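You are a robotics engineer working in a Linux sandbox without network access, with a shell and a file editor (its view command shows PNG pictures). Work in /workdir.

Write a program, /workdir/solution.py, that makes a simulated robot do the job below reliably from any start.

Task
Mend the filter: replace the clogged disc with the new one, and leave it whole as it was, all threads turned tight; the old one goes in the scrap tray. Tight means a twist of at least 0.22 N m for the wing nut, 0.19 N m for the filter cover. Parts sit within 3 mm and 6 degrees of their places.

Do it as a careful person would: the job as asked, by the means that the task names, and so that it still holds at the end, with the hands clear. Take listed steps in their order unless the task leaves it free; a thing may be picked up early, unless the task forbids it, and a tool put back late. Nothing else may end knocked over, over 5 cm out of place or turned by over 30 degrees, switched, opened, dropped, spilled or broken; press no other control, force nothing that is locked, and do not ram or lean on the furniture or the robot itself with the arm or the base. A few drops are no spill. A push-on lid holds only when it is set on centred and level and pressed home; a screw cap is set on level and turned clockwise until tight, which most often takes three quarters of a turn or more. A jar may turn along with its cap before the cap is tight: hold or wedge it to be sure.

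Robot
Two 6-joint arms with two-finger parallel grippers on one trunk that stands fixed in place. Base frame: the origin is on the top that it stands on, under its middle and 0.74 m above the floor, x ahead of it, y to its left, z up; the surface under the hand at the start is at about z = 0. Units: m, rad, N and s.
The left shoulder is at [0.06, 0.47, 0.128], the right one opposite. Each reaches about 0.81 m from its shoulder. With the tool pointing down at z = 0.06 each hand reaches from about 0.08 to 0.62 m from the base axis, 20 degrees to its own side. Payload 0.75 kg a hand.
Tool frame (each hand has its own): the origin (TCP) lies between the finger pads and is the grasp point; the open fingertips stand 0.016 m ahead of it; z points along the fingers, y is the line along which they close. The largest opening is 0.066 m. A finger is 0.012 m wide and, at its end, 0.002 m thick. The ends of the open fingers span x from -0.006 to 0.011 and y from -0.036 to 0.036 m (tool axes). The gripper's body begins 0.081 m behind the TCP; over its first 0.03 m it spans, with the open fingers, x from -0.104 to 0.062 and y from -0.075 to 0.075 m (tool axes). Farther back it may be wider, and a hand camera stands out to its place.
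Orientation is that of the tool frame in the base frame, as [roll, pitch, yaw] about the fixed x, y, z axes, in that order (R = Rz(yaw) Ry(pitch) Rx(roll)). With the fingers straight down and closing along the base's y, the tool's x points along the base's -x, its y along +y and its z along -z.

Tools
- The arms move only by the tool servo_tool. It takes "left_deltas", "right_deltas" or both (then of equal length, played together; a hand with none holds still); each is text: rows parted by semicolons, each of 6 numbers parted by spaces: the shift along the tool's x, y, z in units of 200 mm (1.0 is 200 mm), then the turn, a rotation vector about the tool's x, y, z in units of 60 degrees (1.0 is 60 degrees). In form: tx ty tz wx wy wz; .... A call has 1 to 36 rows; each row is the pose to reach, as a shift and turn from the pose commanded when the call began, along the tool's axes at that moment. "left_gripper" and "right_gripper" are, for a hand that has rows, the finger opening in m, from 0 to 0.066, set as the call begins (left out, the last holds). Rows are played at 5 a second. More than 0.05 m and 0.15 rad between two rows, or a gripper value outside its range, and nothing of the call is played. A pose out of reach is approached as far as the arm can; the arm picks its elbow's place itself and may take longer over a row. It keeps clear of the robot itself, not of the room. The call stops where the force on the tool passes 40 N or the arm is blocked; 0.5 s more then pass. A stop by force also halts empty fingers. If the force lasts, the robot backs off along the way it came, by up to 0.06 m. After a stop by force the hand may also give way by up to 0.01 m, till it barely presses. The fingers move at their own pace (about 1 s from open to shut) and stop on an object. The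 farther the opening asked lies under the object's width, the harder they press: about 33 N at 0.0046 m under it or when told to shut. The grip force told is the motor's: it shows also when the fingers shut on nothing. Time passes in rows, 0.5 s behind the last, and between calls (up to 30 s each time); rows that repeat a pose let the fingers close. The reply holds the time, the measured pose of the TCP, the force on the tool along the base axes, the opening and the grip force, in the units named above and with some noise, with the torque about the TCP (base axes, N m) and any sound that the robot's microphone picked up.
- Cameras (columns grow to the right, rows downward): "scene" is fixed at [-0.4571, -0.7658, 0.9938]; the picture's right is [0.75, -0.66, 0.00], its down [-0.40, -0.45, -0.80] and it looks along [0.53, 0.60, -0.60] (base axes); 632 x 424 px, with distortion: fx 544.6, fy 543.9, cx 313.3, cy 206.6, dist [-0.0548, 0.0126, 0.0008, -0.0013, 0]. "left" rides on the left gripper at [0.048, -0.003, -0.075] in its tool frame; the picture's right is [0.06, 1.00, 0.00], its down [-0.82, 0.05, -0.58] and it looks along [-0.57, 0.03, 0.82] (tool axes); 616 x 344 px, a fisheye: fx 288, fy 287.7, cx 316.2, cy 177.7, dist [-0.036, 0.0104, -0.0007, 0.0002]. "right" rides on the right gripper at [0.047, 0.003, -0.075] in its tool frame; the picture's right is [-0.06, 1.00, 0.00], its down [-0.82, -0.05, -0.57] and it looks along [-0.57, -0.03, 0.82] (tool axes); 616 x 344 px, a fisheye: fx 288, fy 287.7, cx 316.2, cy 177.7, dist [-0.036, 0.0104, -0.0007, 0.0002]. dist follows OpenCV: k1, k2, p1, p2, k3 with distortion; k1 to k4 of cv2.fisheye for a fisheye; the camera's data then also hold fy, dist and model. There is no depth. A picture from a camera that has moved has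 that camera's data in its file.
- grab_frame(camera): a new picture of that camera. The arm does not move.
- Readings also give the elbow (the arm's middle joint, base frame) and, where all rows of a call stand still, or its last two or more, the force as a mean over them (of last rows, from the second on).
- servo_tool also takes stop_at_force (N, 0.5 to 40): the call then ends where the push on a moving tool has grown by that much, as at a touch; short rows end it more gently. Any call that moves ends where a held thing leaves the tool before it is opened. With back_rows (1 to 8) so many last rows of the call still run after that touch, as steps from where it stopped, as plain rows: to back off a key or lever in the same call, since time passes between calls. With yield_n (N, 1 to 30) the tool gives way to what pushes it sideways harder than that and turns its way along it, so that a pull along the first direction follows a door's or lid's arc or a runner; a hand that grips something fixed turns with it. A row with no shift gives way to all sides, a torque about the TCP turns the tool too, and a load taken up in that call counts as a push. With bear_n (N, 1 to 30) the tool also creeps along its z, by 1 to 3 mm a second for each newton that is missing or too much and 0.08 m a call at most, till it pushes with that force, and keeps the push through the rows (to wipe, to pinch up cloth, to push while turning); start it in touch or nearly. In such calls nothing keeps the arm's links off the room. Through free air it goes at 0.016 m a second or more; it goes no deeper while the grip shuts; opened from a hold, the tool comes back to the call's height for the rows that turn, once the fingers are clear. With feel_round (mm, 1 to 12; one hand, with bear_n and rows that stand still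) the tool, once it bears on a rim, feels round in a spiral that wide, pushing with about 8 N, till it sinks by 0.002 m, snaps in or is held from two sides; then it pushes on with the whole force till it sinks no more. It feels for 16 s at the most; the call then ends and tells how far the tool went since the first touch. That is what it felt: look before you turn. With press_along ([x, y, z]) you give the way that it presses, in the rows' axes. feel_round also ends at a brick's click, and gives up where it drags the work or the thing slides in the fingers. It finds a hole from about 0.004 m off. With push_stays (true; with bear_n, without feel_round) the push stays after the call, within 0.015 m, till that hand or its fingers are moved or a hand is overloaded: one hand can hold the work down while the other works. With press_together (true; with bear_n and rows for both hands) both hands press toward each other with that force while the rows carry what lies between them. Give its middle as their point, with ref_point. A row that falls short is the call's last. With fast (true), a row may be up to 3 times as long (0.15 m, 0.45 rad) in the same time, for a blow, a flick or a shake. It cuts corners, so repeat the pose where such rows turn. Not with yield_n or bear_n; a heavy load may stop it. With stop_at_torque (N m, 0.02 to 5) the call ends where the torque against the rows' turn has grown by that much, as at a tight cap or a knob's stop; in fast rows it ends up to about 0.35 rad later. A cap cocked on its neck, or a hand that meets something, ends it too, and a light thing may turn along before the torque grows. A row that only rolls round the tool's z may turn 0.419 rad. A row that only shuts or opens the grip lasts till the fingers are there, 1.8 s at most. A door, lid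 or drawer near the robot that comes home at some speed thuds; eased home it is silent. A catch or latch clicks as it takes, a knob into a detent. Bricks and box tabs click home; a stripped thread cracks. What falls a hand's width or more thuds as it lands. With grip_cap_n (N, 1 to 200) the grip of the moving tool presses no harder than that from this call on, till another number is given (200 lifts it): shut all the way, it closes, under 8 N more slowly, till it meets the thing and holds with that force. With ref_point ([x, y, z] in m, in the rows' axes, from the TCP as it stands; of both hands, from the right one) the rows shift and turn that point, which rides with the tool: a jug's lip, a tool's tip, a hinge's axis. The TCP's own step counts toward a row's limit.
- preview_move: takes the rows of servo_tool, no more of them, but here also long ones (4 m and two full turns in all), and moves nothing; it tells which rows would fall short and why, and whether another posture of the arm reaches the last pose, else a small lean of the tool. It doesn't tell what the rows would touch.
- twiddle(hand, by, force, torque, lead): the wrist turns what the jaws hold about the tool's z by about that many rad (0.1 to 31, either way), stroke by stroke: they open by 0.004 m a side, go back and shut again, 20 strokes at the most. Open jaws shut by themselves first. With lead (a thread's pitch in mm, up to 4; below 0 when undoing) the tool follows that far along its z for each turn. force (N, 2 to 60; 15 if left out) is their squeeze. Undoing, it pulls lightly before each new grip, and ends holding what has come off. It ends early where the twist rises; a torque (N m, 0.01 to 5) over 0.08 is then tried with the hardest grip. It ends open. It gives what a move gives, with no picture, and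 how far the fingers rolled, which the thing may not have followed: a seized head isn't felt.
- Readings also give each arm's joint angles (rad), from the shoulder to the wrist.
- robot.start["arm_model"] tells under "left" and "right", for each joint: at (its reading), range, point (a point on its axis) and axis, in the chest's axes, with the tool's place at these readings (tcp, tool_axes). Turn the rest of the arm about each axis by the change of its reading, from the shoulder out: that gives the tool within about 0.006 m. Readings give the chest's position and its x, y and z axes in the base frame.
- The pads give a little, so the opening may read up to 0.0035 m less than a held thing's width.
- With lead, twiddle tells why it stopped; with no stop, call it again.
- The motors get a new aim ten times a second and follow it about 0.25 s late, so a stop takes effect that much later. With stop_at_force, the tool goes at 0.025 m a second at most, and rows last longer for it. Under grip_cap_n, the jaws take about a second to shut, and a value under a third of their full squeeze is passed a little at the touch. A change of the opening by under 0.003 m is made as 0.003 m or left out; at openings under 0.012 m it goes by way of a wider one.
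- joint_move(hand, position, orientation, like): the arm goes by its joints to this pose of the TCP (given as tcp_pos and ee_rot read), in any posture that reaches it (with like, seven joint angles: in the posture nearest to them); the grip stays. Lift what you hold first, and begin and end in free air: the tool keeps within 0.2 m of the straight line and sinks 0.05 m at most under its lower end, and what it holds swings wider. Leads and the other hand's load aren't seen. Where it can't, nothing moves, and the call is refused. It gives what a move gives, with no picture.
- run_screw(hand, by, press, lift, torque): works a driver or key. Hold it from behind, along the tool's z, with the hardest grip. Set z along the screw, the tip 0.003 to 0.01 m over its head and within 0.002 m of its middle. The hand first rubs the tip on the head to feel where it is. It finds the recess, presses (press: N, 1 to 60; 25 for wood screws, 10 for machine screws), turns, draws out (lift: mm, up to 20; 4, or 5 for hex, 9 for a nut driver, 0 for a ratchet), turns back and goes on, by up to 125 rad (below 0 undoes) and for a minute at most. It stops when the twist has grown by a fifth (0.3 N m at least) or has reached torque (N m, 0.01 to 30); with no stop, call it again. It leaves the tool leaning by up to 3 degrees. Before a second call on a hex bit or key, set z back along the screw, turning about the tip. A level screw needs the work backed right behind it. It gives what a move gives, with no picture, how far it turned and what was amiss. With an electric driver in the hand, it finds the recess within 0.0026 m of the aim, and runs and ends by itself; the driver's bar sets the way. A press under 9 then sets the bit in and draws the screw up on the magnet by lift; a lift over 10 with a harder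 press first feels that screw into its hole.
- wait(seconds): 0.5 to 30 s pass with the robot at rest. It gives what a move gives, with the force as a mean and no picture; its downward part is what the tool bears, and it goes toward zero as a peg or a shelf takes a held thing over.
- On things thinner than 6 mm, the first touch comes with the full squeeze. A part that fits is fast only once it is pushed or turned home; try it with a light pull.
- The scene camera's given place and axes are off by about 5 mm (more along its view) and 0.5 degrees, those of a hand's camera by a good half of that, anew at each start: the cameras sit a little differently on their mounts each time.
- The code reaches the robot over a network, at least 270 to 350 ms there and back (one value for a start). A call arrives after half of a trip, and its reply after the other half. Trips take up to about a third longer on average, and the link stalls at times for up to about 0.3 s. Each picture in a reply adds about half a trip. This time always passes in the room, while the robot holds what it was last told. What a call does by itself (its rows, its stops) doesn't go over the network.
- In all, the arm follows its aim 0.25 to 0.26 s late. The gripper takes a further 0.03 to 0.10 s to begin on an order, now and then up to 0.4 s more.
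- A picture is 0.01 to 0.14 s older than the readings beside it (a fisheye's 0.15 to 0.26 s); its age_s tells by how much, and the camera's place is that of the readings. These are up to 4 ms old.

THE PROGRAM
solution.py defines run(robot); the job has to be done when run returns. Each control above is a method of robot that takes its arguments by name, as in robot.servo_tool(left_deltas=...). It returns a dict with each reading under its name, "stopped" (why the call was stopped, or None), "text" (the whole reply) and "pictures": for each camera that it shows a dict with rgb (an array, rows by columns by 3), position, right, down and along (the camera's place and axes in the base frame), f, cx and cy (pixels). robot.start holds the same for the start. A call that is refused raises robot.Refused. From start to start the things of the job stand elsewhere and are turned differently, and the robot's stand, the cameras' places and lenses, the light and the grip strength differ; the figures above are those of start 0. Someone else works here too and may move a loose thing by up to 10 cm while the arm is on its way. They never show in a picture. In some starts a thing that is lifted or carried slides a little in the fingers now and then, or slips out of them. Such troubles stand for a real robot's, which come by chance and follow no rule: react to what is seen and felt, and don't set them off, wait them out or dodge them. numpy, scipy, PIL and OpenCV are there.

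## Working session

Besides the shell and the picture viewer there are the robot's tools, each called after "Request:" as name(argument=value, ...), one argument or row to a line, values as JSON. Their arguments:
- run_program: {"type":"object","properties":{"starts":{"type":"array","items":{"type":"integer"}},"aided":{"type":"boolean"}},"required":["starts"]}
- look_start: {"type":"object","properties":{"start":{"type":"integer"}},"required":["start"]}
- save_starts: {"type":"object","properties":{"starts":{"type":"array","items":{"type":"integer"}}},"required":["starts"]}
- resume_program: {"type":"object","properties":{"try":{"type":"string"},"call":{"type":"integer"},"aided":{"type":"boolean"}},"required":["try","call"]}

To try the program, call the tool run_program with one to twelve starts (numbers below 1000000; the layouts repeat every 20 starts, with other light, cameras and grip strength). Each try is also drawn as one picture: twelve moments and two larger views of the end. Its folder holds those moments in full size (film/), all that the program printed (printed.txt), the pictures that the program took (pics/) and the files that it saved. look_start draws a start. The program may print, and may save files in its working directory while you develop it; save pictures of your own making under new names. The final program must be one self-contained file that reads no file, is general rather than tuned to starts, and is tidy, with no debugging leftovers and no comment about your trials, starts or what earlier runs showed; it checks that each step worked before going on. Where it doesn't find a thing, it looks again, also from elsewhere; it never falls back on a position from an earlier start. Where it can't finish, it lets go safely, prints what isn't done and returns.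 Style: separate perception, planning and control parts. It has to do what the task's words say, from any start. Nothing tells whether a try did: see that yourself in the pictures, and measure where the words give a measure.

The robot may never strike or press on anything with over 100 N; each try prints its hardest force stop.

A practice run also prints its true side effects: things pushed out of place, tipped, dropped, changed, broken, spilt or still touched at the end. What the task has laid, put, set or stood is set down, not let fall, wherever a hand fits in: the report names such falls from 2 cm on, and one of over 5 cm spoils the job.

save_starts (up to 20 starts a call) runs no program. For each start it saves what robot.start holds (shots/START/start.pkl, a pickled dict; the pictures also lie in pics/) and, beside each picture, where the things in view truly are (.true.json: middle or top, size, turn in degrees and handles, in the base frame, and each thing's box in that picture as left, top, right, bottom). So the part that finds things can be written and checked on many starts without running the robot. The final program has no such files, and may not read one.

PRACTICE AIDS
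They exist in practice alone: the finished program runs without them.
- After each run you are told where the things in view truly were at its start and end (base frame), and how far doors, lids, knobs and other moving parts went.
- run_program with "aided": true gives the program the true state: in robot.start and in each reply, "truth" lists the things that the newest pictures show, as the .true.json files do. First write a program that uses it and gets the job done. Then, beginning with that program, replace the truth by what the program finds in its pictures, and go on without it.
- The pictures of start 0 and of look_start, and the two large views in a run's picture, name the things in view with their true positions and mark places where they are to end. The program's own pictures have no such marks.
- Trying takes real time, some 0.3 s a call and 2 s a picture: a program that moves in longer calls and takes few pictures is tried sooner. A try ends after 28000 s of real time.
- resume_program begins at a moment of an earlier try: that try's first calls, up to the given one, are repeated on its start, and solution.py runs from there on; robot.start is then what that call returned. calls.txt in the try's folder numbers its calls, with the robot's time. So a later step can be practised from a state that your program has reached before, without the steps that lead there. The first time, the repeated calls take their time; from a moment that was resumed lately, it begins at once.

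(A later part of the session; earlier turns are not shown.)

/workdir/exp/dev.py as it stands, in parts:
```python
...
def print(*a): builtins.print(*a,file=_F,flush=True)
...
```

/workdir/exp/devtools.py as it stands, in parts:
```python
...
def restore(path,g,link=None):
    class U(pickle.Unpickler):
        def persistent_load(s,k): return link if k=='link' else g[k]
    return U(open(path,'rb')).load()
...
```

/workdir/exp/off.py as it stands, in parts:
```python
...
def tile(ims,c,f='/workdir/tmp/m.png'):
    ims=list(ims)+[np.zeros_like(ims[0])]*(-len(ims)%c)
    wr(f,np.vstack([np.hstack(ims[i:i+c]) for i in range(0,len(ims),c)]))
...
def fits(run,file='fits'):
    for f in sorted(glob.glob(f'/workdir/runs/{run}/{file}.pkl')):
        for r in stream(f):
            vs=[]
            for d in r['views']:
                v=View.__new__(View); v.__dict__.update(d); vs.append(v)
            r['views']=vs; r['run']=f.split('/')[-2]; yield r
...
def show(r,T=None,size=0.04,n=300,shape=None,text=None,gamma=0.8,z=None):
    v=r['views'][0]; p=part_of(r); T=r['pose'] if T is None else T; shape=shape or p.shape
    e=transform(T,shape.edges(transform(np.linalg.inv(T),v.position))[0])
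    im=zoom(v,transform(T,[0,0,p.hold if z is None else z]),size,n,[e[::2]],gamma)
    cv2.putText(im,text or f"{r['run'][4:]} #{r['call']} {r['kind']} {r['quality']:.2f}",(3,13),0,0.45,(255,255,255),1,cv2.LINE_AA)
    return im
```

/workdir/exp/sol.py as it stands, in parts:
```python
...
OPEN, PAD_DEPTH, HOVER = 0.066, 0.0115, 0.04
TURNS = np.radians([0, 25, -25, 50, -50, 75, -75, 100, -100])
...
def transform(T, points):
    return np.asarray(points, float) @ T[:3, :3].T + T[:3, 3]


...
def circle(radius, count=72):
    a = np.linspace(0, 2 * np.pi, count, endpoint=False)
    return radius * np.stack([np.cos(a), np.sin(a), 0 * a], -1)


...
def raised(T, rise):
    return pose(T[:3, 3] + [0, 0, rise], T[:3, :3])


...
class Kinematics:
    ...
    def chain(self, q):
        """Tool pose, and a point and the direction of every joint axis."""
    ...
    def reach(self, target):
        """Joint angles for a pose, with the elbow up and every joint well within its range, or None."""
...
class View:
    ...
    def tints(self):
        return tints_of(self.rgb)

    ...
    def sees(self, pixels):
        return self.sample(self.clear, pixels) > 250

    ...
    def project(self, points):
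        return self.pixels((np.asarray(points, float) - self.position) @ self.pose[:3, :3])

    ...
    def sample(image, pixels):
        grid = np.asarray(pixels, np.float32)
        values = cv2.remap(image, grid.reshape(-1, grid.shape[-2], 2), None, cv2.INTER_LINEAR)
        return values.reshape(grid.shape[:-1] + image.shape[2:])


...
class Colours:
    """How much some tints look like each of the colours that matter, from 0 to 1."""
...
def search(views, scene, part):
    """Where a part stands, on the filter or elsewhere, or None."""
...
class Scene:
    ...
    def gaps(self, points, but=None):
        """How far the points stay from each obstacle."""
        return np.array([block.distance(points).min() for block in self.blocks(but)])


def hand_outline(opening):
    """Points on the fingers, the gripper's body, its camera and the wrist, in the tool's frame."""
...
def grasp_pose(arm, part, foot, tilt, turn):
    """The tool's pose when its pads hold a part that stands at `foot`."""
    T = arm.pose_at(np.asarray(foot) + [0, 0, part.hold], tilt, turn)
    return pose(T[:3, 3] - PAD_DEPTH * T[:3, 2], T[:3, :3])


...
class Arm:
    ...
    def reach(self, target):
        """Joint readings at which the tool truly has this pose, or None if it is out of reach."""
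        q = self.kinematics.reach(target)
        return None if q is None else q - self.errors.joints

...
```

```bash
cd /workdir/runs; for s in 0 6 2; do echo == $s; grep -h -B7 "TROUBLE servo_tool was refused" 015_start$s/trace.txt | grep -v "^fit\|truth" | uniq | cut -c1-260 | head -24; done; grep -B5 -A3 "hardest at 46" 015_start0/trace.txt | head -20 | cut -c1-300; tail -3 015_start6/calls.txt | cut -c1-400
```

```text
== 0
  #278 servo l n=18  t=592.4 p=[284.6  -0.1 125.7] F=[1.1, -2.1, 4.2] Mz=0.02 w=0.0655 q6=0.089
  #280 pic left
top {'yellow': 0, 'blue': 0}
STEP scrap clogged disc call 280 real 827 MB 291
plan clogged disc 1.87 right [ 20.1 -50.  -25. ]
TROUBLE servo_tool was refused: row 1 steps farther than a row can; nothing moved
--
plan clogged disc 8.75 right [ 20.1  25.  -25. ]
  #483 servo l n=17  t=1039.6 p=[223.3 325.1 299.3] F=[5.2, -5.2, 4.4] Mz=0.03 w=0.0655 q6=0.093
  #484 servo r n=28  t=1046.4 p=[288.6  76.7 116.8] F=[-1.3, -0.6, -1.4] Mz=-0.04 w=0.0658 q6=-0.557 stops so far: 1, the hardest at 46 N stopped in row 28 (right hand): the force on the tool passed its limit at 46 N (the readings are from after the stop); the
TROUBLE a move stopped in row 28 (right hand): the force on the tool passed its limit at 46 N (the readings are from after the stop); the commanded pose is now the measured one
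STEP withdraw call 484 real 1234 MB 291
  #485 servo r n=1 {'right_gripper': 0.066} t=1047.6 p=[288.6  76.6 116.8] F=[-1.2, -2.9, -0.5] Mz=-0.03 w=0.0658 q6=-0.557 stops so far: 1, the hardest at 46 N
TROUBLE servo_tool was refused: row 1 steps farther than a row can; nothing moved
  #486 servo r n=1 {'right_gripper': 0.066} t=1049.2 p=[288.6  76.6 116.8] F=[-1.4, -2.8, -1.1] Mz=-0.03 w=0.0658 q6=-0.557 stops so far: 1, the hardest at 46 N
TROUBLE servo_tool was refused: row 1 steps farther than a row can; nothing moved
  #487 servo r n=1 {'right_gripper': 0.066} t=1050.6 p=[288.6  76.6 116.8] F=[-1.2, -2.2, -0.8] Mz=-0.01 w=0.0658 q6=-0.557 stops so far: 1, the hardest at 46 N
TROUBLE servo_tool was refused: row 1 steps farther than a row can; nothing moved
  #488 servo r n=1 {'right_gripper': 0.066} t=1052.1 p=[288.6  76.6 116.8] F=[-2.0, -2.2, -0.7] Mz=0.03 w=0.0658 q6=-0.557 stops so far: 1, the hardest at 46 N
TROUBLE servo_tool was refused: row 1 steps farther than a row can; nothing moved
  #489 servo r n=1 {'right_gripper': 0.066} t=1053.6 p=[288.6  76.6 116.8] F=[-1.7, -2.8, -1.6] Mz=-0.03 w=0.0658 q6=-0.557 stops so far: 1, the hardest at 46 N
TROUBLE servo_tool was refused: row 1 steps farther than a row can; nothing moved
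  #490 servo r n=1 {'right_gripper': 0.066} t=1055.0 p=[288.6  76.6 116.8] F=[-1.8, -2.5, 0.0] Mz=-0.01 w=0.0658 q6=-0.557 stops so far: 1, the hardest at 46 N
TROUBLE servo_tool was refused: row 1 steps farther than a row can; nothing moved
== 6
  #321 servo l n=21  t=666.7 p=[218.8 322.3 298.5] F=[-3.4, 4.3, -5.1] Mz=-0.03 w=0.0657 q6=-0.028
  #322 servo r n=27  t=673.1 p=[289.2  59.9 101.4] F=[-8.9, -19.9, 27.1] Mz=-0.54 w=0.0658 q6=-0.576
  #324 pic right
TROUBLE the clogged disc is not where it should be
  #325 servo r n=1 {'right_gripper': 0.066} t=676.0 p=[289.2  59.9 101.4] F=[-9.1, -19.5, 28.1] Mz=-0.58 w=0.0658 q6=-0.576
TROUBLE servo_tool was refused: row 1 steps farther than a row can; nothing moved
  #326 servo r n=1 {'right_gripper': 0.066} t=677.4 p=[289.2  59.9 101.4] F=[-8.6, -19.0, 26.6] Mz=-0.57 w=0.0658 q6=-0.576
TROUBLE servo_tool was refused: row 1 steps farther than a row can; nothing moved
  #327 servo r n=1 {'right_gripper': 0.066} t=678.8 p=[289.2  59.9 101.4] F=[-7.9, -18.1, 26.5] Mz=-0.49 w=0.0658 q6=-0.576
TROUBLE servo_tool was refused: row 1 steps farther than a row can; nothing moved
STEP withdraw call 327 real 914 MB 291
  #328 servo r n=1 {'right_gripper': 0.066} t=680.3 p=[289.2  59.9 101.4] F=[-7.3, -18.2, 26.4] Mz=-0.53 w=0.0658 q6=-0.576
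TROUBLE servo_tool was refused: row 1 steps farther than a row can; nothing moved
  #329 servo r n=1 {'right_gripper': 0.066} t=681.6 p=[289.2  59.9 101.4] F=[-8.1, -18.2, 26.8] Mz=-0.46 w=0.0658 q6=-0.576
TROUBLE servo_tool was refused: row 1 steps farther than a row can; nothing moved
  #330 servo r n=1 {'right_gripper': 0.066} t=682.9 p=[289.2  59.9 101.4] F=[-8.5, -18.1, 26.2] Mz=-0.5 w=0.0658 q6=-0.576
TROUBLE servo_tool was refused: row 1 steps farther than a row can; nothing moved
  #331 servo r n=1 {'right_gripper': 0.066} t=684.3 p=[289.2  59.9 101.4] F=[-8.5, -17.8, 26.2] Mz=-0.47 w=0.0658 q6=-0.576
TROUBLE servo_tool was refused: row 1 steps farther than a row can; nothing moved
  #332 servo r n=1 {'right_gripper': 0.066} t=685.7 p=[289.1  59.9 101.4] F=[-7.6, -17.8, 25.6] Mz=-0.49 w=0.0658 q6=-0.576
TROUBLE servo_tool was refused: row 1 steps farther than a row can; nothing moved
  #333 servo r n=1 {'right_gripper': 0.066} t=687.1 p=[289.1  59.9 101.4] F=[-8.3, -18.3, 25.3] Mz=-0.49 w=0.0658 q6=-0.576
TROUBLE servo_tool was refused: row 1 steps farther than a row can; nothing moved
== 2
  #336 servo l n=15  t=684.7 p=[356.8  62.1  42.1] F=[2.1, -1.3, 4.3] Mz=-0.09 w=0.0437 q6=-0.733 stops so far: 1, the hardest at 60 N
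  #338 pic left
held yellow disc [-0.1  0.4 -1.   0.2  0.7 -1. ] [np.float64(1.0), np.float64(1.0), np.float64(1.0)]
  #339 servo l n=5  t=688.6 p=[357.   56.5  27.5] F=[1.8, 0.2, 18.6] Mz=-0.16 w=0.0437 q6=-0.763 stops so far: 1, the hardest at 60 N
lower [355.   60.   -1.5] [ 3.1 -4.2 16.3]
TROUBLE the yellow disc met something on its way down
TROUBLE servo_tool was refused: row 1 steps farther than a row can; nothing moved
STEP withdraw call 339 real 952 MB 285
TROUBLE servo_tool was refused: row 1 steps farther than a row can; nothing moved
      truth clogged disc [ 323. -207.   11.] yaw -134.0 tilt 0 fit-truth [-59.3 758.   -4. ]
fit clogged disc [ 3. 55.  0.] [ 2.7 -5.1  0. ] 0 0.3
      truth clogged disc [ 323. -207.   11.] yaw -134.0 tilt 0 fit-truth [-317.3  256.9   -4. ]
plan clogged disc 8.75 right [ 20.1  25.  -25. ]
  #483 servo l n=17  t=1039.6 p=[223.3 325.1 299.3] F=[5.2, -5.2, 4.4] Mz=0.03 w=0.0655 q6=0.093
  #484 servo r n=28  t=1046.4 p=[288.6  76.7 116.8] F=[-1.3, -0.6, -1.4] Mz=-0.04 w=0.0658 q6=-0.557 stops so far: 1, the hardest at 46 N stopped in row 28 (right hand): the force on the tool passed its limit at 46 N (the readings are from after the stop); the commanded pose is now the measured one
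TROUBLE a move stopped in row 28 (right hand): the force on the tool passed its limit at 46 N (the readings are from after the stop); the commanded pose is now the measured one
STEP withdraw call 484 real 1234 MB 291
  #485 servo r n=1 {'right_gripper': 0.066} t=1047.6 p=[288.6  76.6 116.8] F=[-1.2, -2.9, -0.5] Mz=-0.03 w=0.0658 q6=-0.557 stops so far: 1, the hardest at 46 N
TROUBLE servo_tool was refused: row 1 steps farther than a row can; nothing moved
  #486 servo r n=1 {'right_gripper': 0.066} t=1049.2 p=[288.6  76.6 116.8] F=[-1.4, -2.8, -1.1] Mz=-0.03 w=0.0658 q6=-0.557 stops so far: 1, the hardest at 46 N
TROUBLE servo_tool was refused: row 1 steps farther than a row can; nothing moved
  #487 servo r n=1 {'right_gripper': 0.066} t=1050.6 p=[288.6  76.6 116.8] F=[-1.2, -2.2, -0.8] Mz=-0.01 w=0.0658 q6=-0.557 stops so far: 1, the hardest at 46 N
TROUBLE servo_tool was refused: row 1 steps farther than a row can; nothing moved
  #488 servo r n=1 {'right_gripper': 0.066} t=1052.1 p=[288.6  76.6 116.8] F=[-2.0, -2.2, -0.7] Mz=0.03 w=0.0658 q6=-0.557 stops so far: 1, the hardest at 46 N
TROUBLE servo_tool was refused: row 1 steps farther than a row can; nothing moved
  #489 servo r n=1 {'right_gripper': 0.066} t=1053.6 p=[288.6  76.6 116.8] F=[-1.7, -2.8, -1.6] Mz=-0.03 w=0.0658 q6=-0.557 stops so far: 1, the hardest at 46 N
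TROUBLE servo_tool was refused: row 1 steps farther than a row can; nothing moved
  #490 servo r n=1 {'right_gripper': 0.066} t=1055.0 p=[288.6  76.6 116.8] F=[-1.8, -2.5, 0.0] Mz=-0.01 w=0.0658 q6=-0.557 stops so far: 1, the hardest at 46 N
TROUBLE servo_tool was refused: row 1 steps farther than a row can; nothing moved
331 684.3 s servo_tool
332 685.7 s servo_tool
333 687.1 s servo_tool
```

```bash
cd /workdir/runs; grep -h "^seized\|^held" 015_start*/trace.txt | sed 's/np.float64//g' | python -c "
import sys,re,numpy as np,collections
D=collections.defaultdict(list)
for l in sys.stdin:
    k=l.split()[0]; n='cover' if 'cover' in l else 'nut' if 'nut' in l else 'ring' if 'ring' in l else 'disc'
    v=[float(x) for x in re.search(r'\[(.*?)\]',l).group(1).split()]
    D[k,n].append(v)
np.set_printoptions(precision=1,suppress=True,linewidth=200)
for k,v in sorted(D.items()):
    v=np.array(v); print(k,len(v),'mean',v.mean(0),'sd',v.std(0),'min',v.min(0),'max',v.max(0))
"; grep -h "^seized filter" 015_start*/trace.txt | awk '{print $4}' | sort | uniq -c | tr '\n' ' '; echo; grep -h "^plan\|^calibrated" 015_start*/trace.txt
```

```text
('held', 'cover') 10 mean [-1.9  0.  -0.4  0.1 -1.2 -0.5] sd [2.2 0.4 1.  0.1 0.8 0.3] min [-5.3 -0.8 -2.   0.  -2.4 -1.2] max [1.6 0.8 1.2 0.2 0.  0.1]
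('held', 'disc') 53 mean [-0.1  0.5 -0.8  0.  -0.9  0. ] sd [2.4 0.3 2.1 0.1 1.  0.3] min [-2.6 -0.3 -9.8 -0.1 -2.8 -1. ] max [15.4  1.1  3.8  0.2  2.1  0.9]
('held', 'nut') 9 mean [-0.9  0.6  2.8  0.  -1.6  0.1] sd [0.8 0.1 1.2 0.  0.7 0.2] min [-2.   0.4  0.7  0.  -2.5 -0.3] max [ 0.6  0.7  4.8  0.1 -0.5  0.4]
('held', 'ring') 9 mean [-1.2  0.7  0.6  0.  -1.4 -0.2] sd [1.1 0.3 1.3 0.  0.6 0.1] min [-2.4  0.3 -1.   0.  -2.7 -0.4] max [ 1.5  1.2  3.8  0.1 -0.4  0. ]
('seized', 'cover') 53 mean [-0.2 -0.2  0.2 -0.  -0.  -0. ] sd [0.7 0.6 1.6 0.3 0.2 0.2] min [-1.2 -2.7 -2.7 -1.3 -0.7 -0.5] max [2.1 1.3 5.9 0.5 0.3 0.3]
('seized', 'disc') 41 mean [-0.2 -0.1 -0.5 -0.1  0.   0. ] sd [0.5 0.6 1.2 0.2 0.2 0.3] min [-1.6 -1.4 -3.8 -0.5 -0.4 -0.7] max [1.3 1.  3.9 0.4 0.4 1.1]
('seized', 'nut') 111 mean [ 0.1 -0.4 -0.2 -0.2 -0.1 -0.1] sd [0.5 0.3 1.  0.2 0.1 0.2] min [-1.7 -1.2 -3.7 -0.6 -0.4 -0.4] max [1.4 0.3 2.3 0.5 0.4 0.4]
('seized', 'ring') 9 mean [-0.3 -0.3 -0.7  0.   0.  -0.2] sd [0.3 0.7 1.7 0.3 0.2 0.2] min [-0.9 -1.4 -3.3 -0.5 -0.3 -0.6] max [ 0.1  0.5  2.   0.5  0.3 -0. ]
      3 0.0371      10 0.0372       3 0.0373       3 0.0374       3 0.0375       1 0.0376       1 0.0377       7 0.0378       8 0.038      10 0.0381       4 0.0382 
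calibrated 0.0006770297728762 [ 0.8 -0.3 -0.  -1.3  1.3 -5.4] [ 0.1  0.2 -0.3 -1.8  3.1  0. ]
plan clogged disc 1.87 right [ 20.1 -50.  -25. ]
plan clogged disc 1.86 right [ 20.1   0.  -25. ]
plan clogged disc inf left 
plan clogged disc 8.75 right [ 20.1  25.  -25. ]
calibrated 0.0007463303869439989 [-0.3 -0.  -0.   1.6 -0.5  0.1] [-1.1 -0.6 -0.   3.7  0.   0.8]
plan clogged disc 2.08 right [ 20.1 100.  -50. ]
calibrated 0.0005566086537892378 [-1.5 -0.  -0.2  3.5  1.9 -1.3] [ 1.1 -0.   0.3 -1.8 -1.  -1.1]
plan clogged disc 2.07 right [ 20.1 100.  -50. ]
calibrated 0.00062019390458062 [ 1.1  0.5 -0.5 -4.  -0.5  3.4] [-0.1 -0.5  0.3  0.6 -1.8  0.3]
calibrated 0.00045048068206072594 [ 0.7  0.2 -0.4 -1.4  0.1 -2. ] [-0.2  0.1 -0.  -0.2  1.1  2.7]
plan clogged disc 1.83 right [ 20.1 100.  -25. ]
plan new disc 1.55 right [20.1  0.   0. ]
plan yellow disc 0.55 left [20.1 25.   0. ]
plan blue disc 0.48 left [20.1  0.   0. ]
plan yellow disc 0.56 left [20.1 25.   0. ]
plan blue disc 0.49 left [20.1 25.   0. ]
plan pressure ring 0.49 left [20.1 25.   0. ]
calibrated 0.00046120502456144035 [-0.1  0.5 -0.4 -1.4  2.3 -2.3] [ 0.  -0.  -0.1  1.5 -0.7 -4.1]
plan clogged disc 1.88 right [ 20.1   0.  -50. ]
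calibrated 0.0005265885487910952 [ 1.   0.3 -0.7 -1.7 -1.2 -3.1] [ 0.4  0.6 -0.7 -3.3  1.2  3.1]
calibrated 0.0005035461241775907 [ 0.2  0.3 -0.5 -1.8  1.6  1.6] [ 0.7  0.4 -0.4 -1.3 -0.3  1. ]
plan clogged disc 1.8 right [ 20.1   0.  -25. ]
plan clogged disc inf left 
plan clogged disc 8.59 right [ 20.1  25.  -25. ]
```

```bash
cd /workdir/exp; cat > v2.py <<'E'
from off import *
ims=[]
for r in fits('01[45]_start*'):
    if r['colour']=='dull' and r['quality']>0.69:
        v=r['views'][0]; T=r['pose']
        top=transform(T,np.vstack([circle(x,36) for x in(0.012,0.016,0.02)])+[0,0,0.014]); px=v.project(top); ok=v.sees(px)
        t=v.sample(v.tints,px)[ok]
        e=transform(np.linalg.inv(T),v.position); s=circle(0.023,72); s=s[s[:,:2]@e[:2]>0.023*0.6*np.linalg.norm(e[:2])]+[0,0,0.007]
        t2=v.sample(v.tints,v.project(transform(T,s)))
        print(r['run'],r['call'],r['kind'],'%.2f'%r['quality'],np.percentile(t,[10,50,90],axis=0).T.ravel(),'side',np.median(t2,0))
        ims.append(show(r,n=200))
tile(ims,6)
r=next(fits('015_start4','views'))
for v in r['views'][::4]:
    c=Colours(v.tints); w=(c.wood>0)&(v.clear>0); print(np.percentile(v.tints[w],[2,10,50,90,98],axis=0).T.ravel())
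E
python v2.py
```

```text
014_start10 347 fit 0.82 [ 0.09  0.15  0.19  0.13  0.27  0.36 -0.92 -0.64  0.04] side [ 0.18  0.36 -1.11]
014_start10 358 held 0.99 [ 0.12  0.15  0.18  0.2   0.27  0.34 -1.03 -0.88 -0.67] side [ 0.19  0.33 -1.23]
014_start10 363 fit 1.00 [ 0.14  0.17  0.2   0.24  0.31  0.36 -0.81 -0.63 -0.53] side [ 0.16  0.29 -1.31]
014_start4 371 held 0.99 [ 0.12  0.15  0.19  0.2   0.29  0.38 -1.25 -1.04 -0.81] side [ 0.23  0.52 -1.35]
014_start4 376 fit 0.99 [ 0.15  0.19  0.21  0.31  0.39  0.46 -0.89 -0.68 -0.47] side [ 0.2   0.43 -1.05]
015_start0 280 fit 0.99 [ 0.12  0.15  0.21  0.16  0.23  0.32 -1.09 -0.58 -0.34] side [ 0.25  0.5  -1.69]
015_start0 295 fit 0.98 [ 0.05  0.1   0.14  0.16  0.25  0.34 -1.06 -0.77 -0.08] side [ 0.16  0.41 -1.12]
015_start0 301 held 1.00 [ 0.08  0.12  0.17  0.17  0.24  0.37 -1.23 -1.03 -0.72] side [ 0.19  0.48 -1.76]
015_start0 306 fit 0.99 [ 0.1   0.14  0.17  0.22  0.31  0.39 -1.   -0.85 -0.72] side [ 0.15  0.47 -1.7 ]
015_start1 298 fit 0.98 [ 0.1   0.13  0.18  0.12  0.2   0.31 -1.16 -0.64 -0.38] side [ 0.22  0.41 -1.79]
015_start1 302 fit 0.96 [ 0.08  0.1   0.13  0.14  0.19  0.25 -0.73 -0.6  -0.15] side [ 0.18  0.38 -1.67]
015_start10 320 fit 0.98 [ 0.09  0.14  0.18  0.13  0.21  0.33 -0.79 -0.41  0.09] side [ 0.22  0.37 -1.08]
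015_start10 324 fit 0.92 [ 0.11  0.13  0.16  0.15  0.2   0.24 -0.59 -0.31  0.01] side [ 0.19  0.3  -1.33]
015_start3 333 fit 0.99 [ 0.09  0.13  0.18  0.14  0.2   0.3  -1.16 -0.63 -0.38] side [ 0.23  0.47 -1.7 ]
015_start3 337 fit 0.97 [ 0.05  0.08  0.1   0.13  0.17  0.23 -0.62 -0.48 -0.11] side [ 0.15  0.31 -1.49]
015_start3 346 held 1.00 [ 0.09  0.13  0.15  0.2   0.27  0.35 -1.4  -1.12 -0.71] side [ 0.18  0.35 -1.97]
015_start3 351 fit 0.99 [ 0.11  0.13  0.16  0.23  0.3   0.36 -1.14 -0.93 -0.68] side [ 0.15  0.44 -1.76]
015_start4 288 fit 0.91 [ 0.11  0.18  0.23  0.17  0.26  0.4  -0.56 -0.3   0.25] side [ 0.27  0.48 -0.68]
015_start4 292 fit 0.93 [ 0.15  0.22  0.26  0.18  0.3   0.42 -1.06 -0.41 -0.08] side [ 0.27  0.46 -1.22]
015_start4 300 held 0.99 [ 0.11  0.16  0.19  0.21  0.3   0.37 -1.23 -1.05 -0.79] side [ 0.22  0.49 -1.22]
015_start4 312 held 0.93 [ 0.14  0.18  0.22  0.17  0.27  0.37 -0.43 -0.27 -0.16] side [ 0.22  0.37 -1.52]
015_start4 317 fit 0.70 [ 0.12  0.16  0.19  0.15  0.21  0.3  -0.18 -0.07  0.02] side [ 0.25  0.43 -1.55]
015_start6 283 fit 0.97 [ 0.14  0.17  0.21  0.13  0.2   0.3  -1.17 -0.62 -0.32] side [ 0.24  0.36 -1.64]
015_start6 287 fit 0.97 [ 0.11  0.15  0.19  0.17  0.26  0.38 -1.28 -0.81 -0.15] side [ 0.2   0.39 -1.29]
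015_start6 294 held 0.96 [ 0.13  0.17  0.21  0.21  0.31  0.42 -1.43 -1.07 -0.7 ] side [ 0.21  0.37 -1.72]
015_start6 299 fit 0.98 [ 0.16  0.19  0.21  0.28  0.35  0.43 -1.22 -0.94 -0.67] side [ 0.18  0.39 -1.84]
[ 0.2   0.22  0.3   0.35  0.41  0.29  0.33  0.37  0.41  0.58 -0.66 -0.28  0.01  0.2   0.24]
[ 0.17  0.21  0.29  0.38  0.41  0.2   0.29  0.37  0.42  0.51 -0.63 -0.28  0.02  0.22  0.25]
[ 0.13  0.18  0.29  0.38  0.42  0.22  0.31  0.36  0.43  0.51 -0.75 -0.36  0.01  0.24  0.3 ]
[ 0.16  0.18  0.28  0.35  0.38  0.21  0.26  0.37  0.42  0.46 -0.48 -0.22  0.01  0.31  0.36]
[ 0.16  0.19  0.28  0.37  0.42  0.19  0.26  0.37  0.43  0.57 -0.84 -0.35 -0.    0.28  0.32]
[ 0.18  0.2   0.28  0.35  0.38  0.25  0.29  0.37  0.41  0.46 -0.5  -0.25  0.02  0.25  0.32]
```

View /workdir/tmp/m.png

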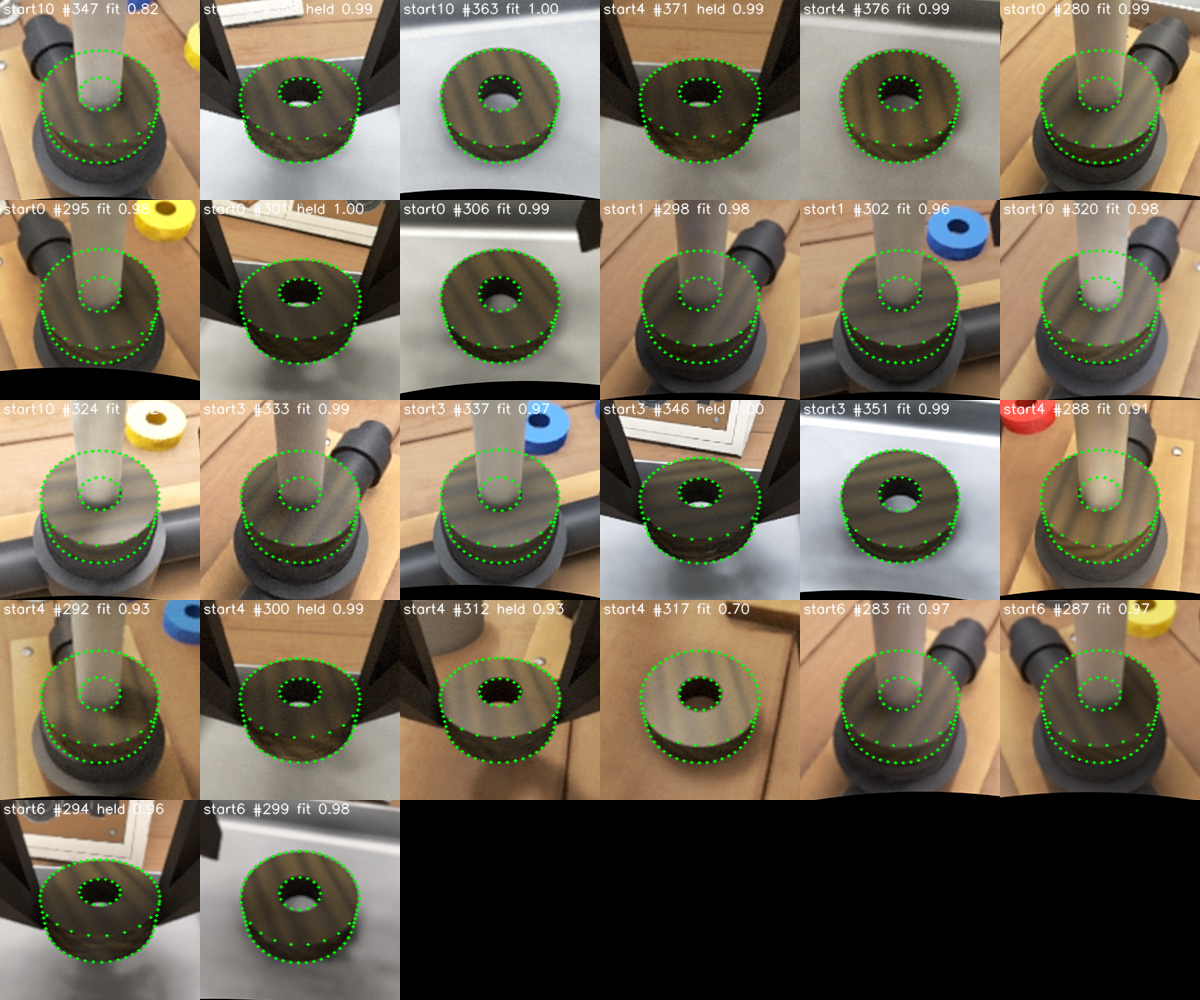

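```bash
cd /workdir/exp; grep "STEP scrap" ../runs/015_start{1,3,4}/trace.txt; cat > v3.py <<'E'
from off import *
import devtools,sol
for run,c in (('015_start1',298),('015_start3',333),('015_start4',288)):
    job,name,args=devtools.restore(f'/workdir/runs/{run}/state/{c}.pkl',vars(sol))
    d=args[0]; arm=job.right.arm; sc=job.scene
    print(run,d.foot)
    for tilt in (0.35,0.5):
      for turn in TURNS[:5].tolist()+[TURNS[-2]]:
        T=grasp_pose(arm,d,d.foot,tilt,turn); g=sc.gaps(transform(T,hand_outline(OPEN)),but=d)
        st=[]
        for rise in (0,0.04,0.115):
            q=arm.reach(raised(T,rise))
            if q is None: st.append(np.nan); continue
            p=arm.kinematics.chain(q)[1]; st.append(np.linalg.norm(p[4]-p[1])/(np.linalg.norm(p[2]-p[1])+np.linalg.norm(p[4]-p[2])))
        print(tilt,round(np.degrees(turn)),{i:round(x*1000) for i,x in enumerate(g) if x<0.02},np.array(st)*100,q)
print(arm.kinematics.limits, arm.kinematics.points)
E
python v3.py
```

```text
../runs/015_start1/trace.txt:STEP scrap clogged disc call 298 real 846 MB 290
../runs/015_start3/trace.txt:STEP scrap clogged disc call 333 real 942 MB 291
../runs/015_start4/trace.txt:STEP scrap clogged disc call 288 real 830 MB 281
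015_start1 [0.24 0.05 0.07]
0.35 0 {7: 2, 8: 8} [82.55 84.71 89.94] [ 1.25  0.44  1.1  -0.06  1.26 -0.02]
0.35 25 {7: 2, 8: 8} [83.78 85.91 91.07] [ 1.19  0.47  1.05  0.1   1.33 -0.53]
0.35 -25 {7: 2, 8: 8} [83.77 85.9  91.06] [ 1.32  0.47  1.05 -0.23  1.33  0.5 ]
0.35 50 {7: 2, 8: 8} [87.13 89.19 94.17] [ 1.14  0.57  0.88  0.22  1.5  -0.99]
0.35 -50 {7: 3, 8: 8} [87.11 89.16 94.15] [ 1.36  0.57  0.88 -0.35  1.5   0.96]
0.35 100 {7: 4, 8: 8} [96.78 98.63   nan] None
0.5 0 {7: 1, 8: 9} [77.37 79.49 84.73] [ 1.25  0.33  1.32 -0.06  1.01 -0.02]
0.5 25 {7: 1, 8: 10} [79.19 81.27 86.4 ] [ 1.16  0.37  1.25  0.21  1.11 -0.61]
0.5 -25 {7: 2, 8: 9} [79.18 81.26 86.39] [ 1.35  0.37  1.25 -0.34  1.11  0.58]
0.5 50 {7: 2, 8: 11} [84.1  86.06 90.92] [ 1.1   0.49  1.05  0.37  1.35 -1.09]
0.5 -50 {7: 2, 8: 8} [84.08 86.04 90.9 ] [ 1.41  0.49  1.06 -0.5   1.35  1.06]
0.5 100 {7: 3, 8: 12} [97.75 99.44   nan] None
015_start3 [ 0.29 -0.    0.07]
0.35 0 {7: 2, 8: 8} [78.05 80.33 85.83] [ 1.12  0.31  1.27  0.    1.18 -0.05]
0.35 25 {7: 3, 8: 8} [79.28 81.53 86.95] [ 1.05  0.34  1.23  0.18  1.24 -0.58]
0.35 -25 {7: 3, 8: 8} [79.27 81.52 86.94] [ 1.18  0.34  1.23 -0.17  1.24  0.48]
0.35 50 {7: 3, 8: 8} [82.63 84.79 90.01] [ 1.    0.43  1.1   0.3   1.4  -1.05]
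0.35 -50 {7: 3, 8: 8} [82.62 84.79 90.01] [ 1.23  0.43  1.1  -0.29  1.4   0.96]
0.35 100 {7: 4, 8: 8} [92.24 94.18 98.92] [ 0.99  0.78  0.49  0.36  1.94 -1.8 ]
0.5 0 {7: 2, 8: 10} [72.86 75.11 80.63] [ 1.12  0.22  1.46  0.    0.94 -0.05]
0.5 25 {7: 2, 8: 10} [74.69 76.89 82.29] [ 1.02  0.26  1.4   0.29  1.04 -0.67]
0.5 -25 {7: 2, 8: 9} [74.68 76.88 82.28] [ 1.22  0.26  1.4  -0.28  1.04  0.57]
0.5 50 {7: 2, 8: 11} [79.61 81.67 86.78] [ 0.95  0.37  1.24  0.45  1.27 -1.16]
0.5 -50 {7: 2, 8: 9} [79.6  81.67 86.77] [ 1.29  0.37  1.24 -0.44  1.27  1.06]
0.5 100 {7: 3, 8: 11} [93.21 94.98 99.41] [ 0.94  0.84  0.41  0.52  2.   -1.78]
015_start4 [0.14 0.05 0.07]
0.35 0 {7: 3, 8: 8} [78.8  81.06 86.51] [ 1.42  0.34  1.25 -0.03  1.22  0.07]
0.35 25 {7: 3, 8: 8} [80.03 82.25 87.63] [ 1.36  0.36  1.2   0.15  1.28 -0.46]
0.35 -25 {7: 3, 8: 8} [80.03 82.26 87.63] [ 1.49  0.37  1.2  -0.2   1.28  0.6 ]
0.35 50 {7: 3, 8: 8} [83.38 85.52 90.7 ] [ 1.31  0.45  1.07  0.27  1.45 -0.93]
0.35 -50 {7: 3, 8: 8} [83.38 85.53 90.71] [ 1.54  0.45  1.06 -0.32  1.45  1.07]
0.35 100 {7: 4, 8: 8} [93.   94.93 99.63] [ 1.29  0.84  0.37  0.34  2.02 -1.66]
0.5 0 {7: 2, 8: 10} [73.61 75.84 81.31] [ 1.42  0.23  1.44 -0.03  0.98  0.07]
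0.5 25 {7: 2, 8: 10} [75.44 77.61 82.97] [ 1.32  0.27  1.38  0.26  1.08 -0.55]
0.5 -25 {7: 2, 8: 10} [75.44 77.62 82.97] [ 1.52  0.27  1.38 -0.31  1.08  0.69]
0.5 50 {7: 2, 8: 10} [80.35 82.4  87.46] [ 1.26  0.39  1.21  0.42  1.31 -1.03]
0.5 -50 {0: 13, 7: 2, 8: 9} [80.36 82.41 87.47] [ 1.59  0.39  1.21 -0.47  1.31  1.18]
0.5 100 {7: 3, 8: 11} [93.97 95.73   nan] None
[[-3.05  3.05]
 [-1.82  1.22]
 [ 0.03  3.11]
 [-3.05  3.05]
 [-1.83  2.2 ]
 [-3.05  3.05]] [[ 0.06 -0.47  0.08]
 [ 0.06 -0.47  0.13]
 [ 0.13 -0.38  0.41]
 [ 0.25 -0.24  0.48]
 [ 0.31 -0.17  0.52]
 [ 0.31 -0.17  0.41]]
```

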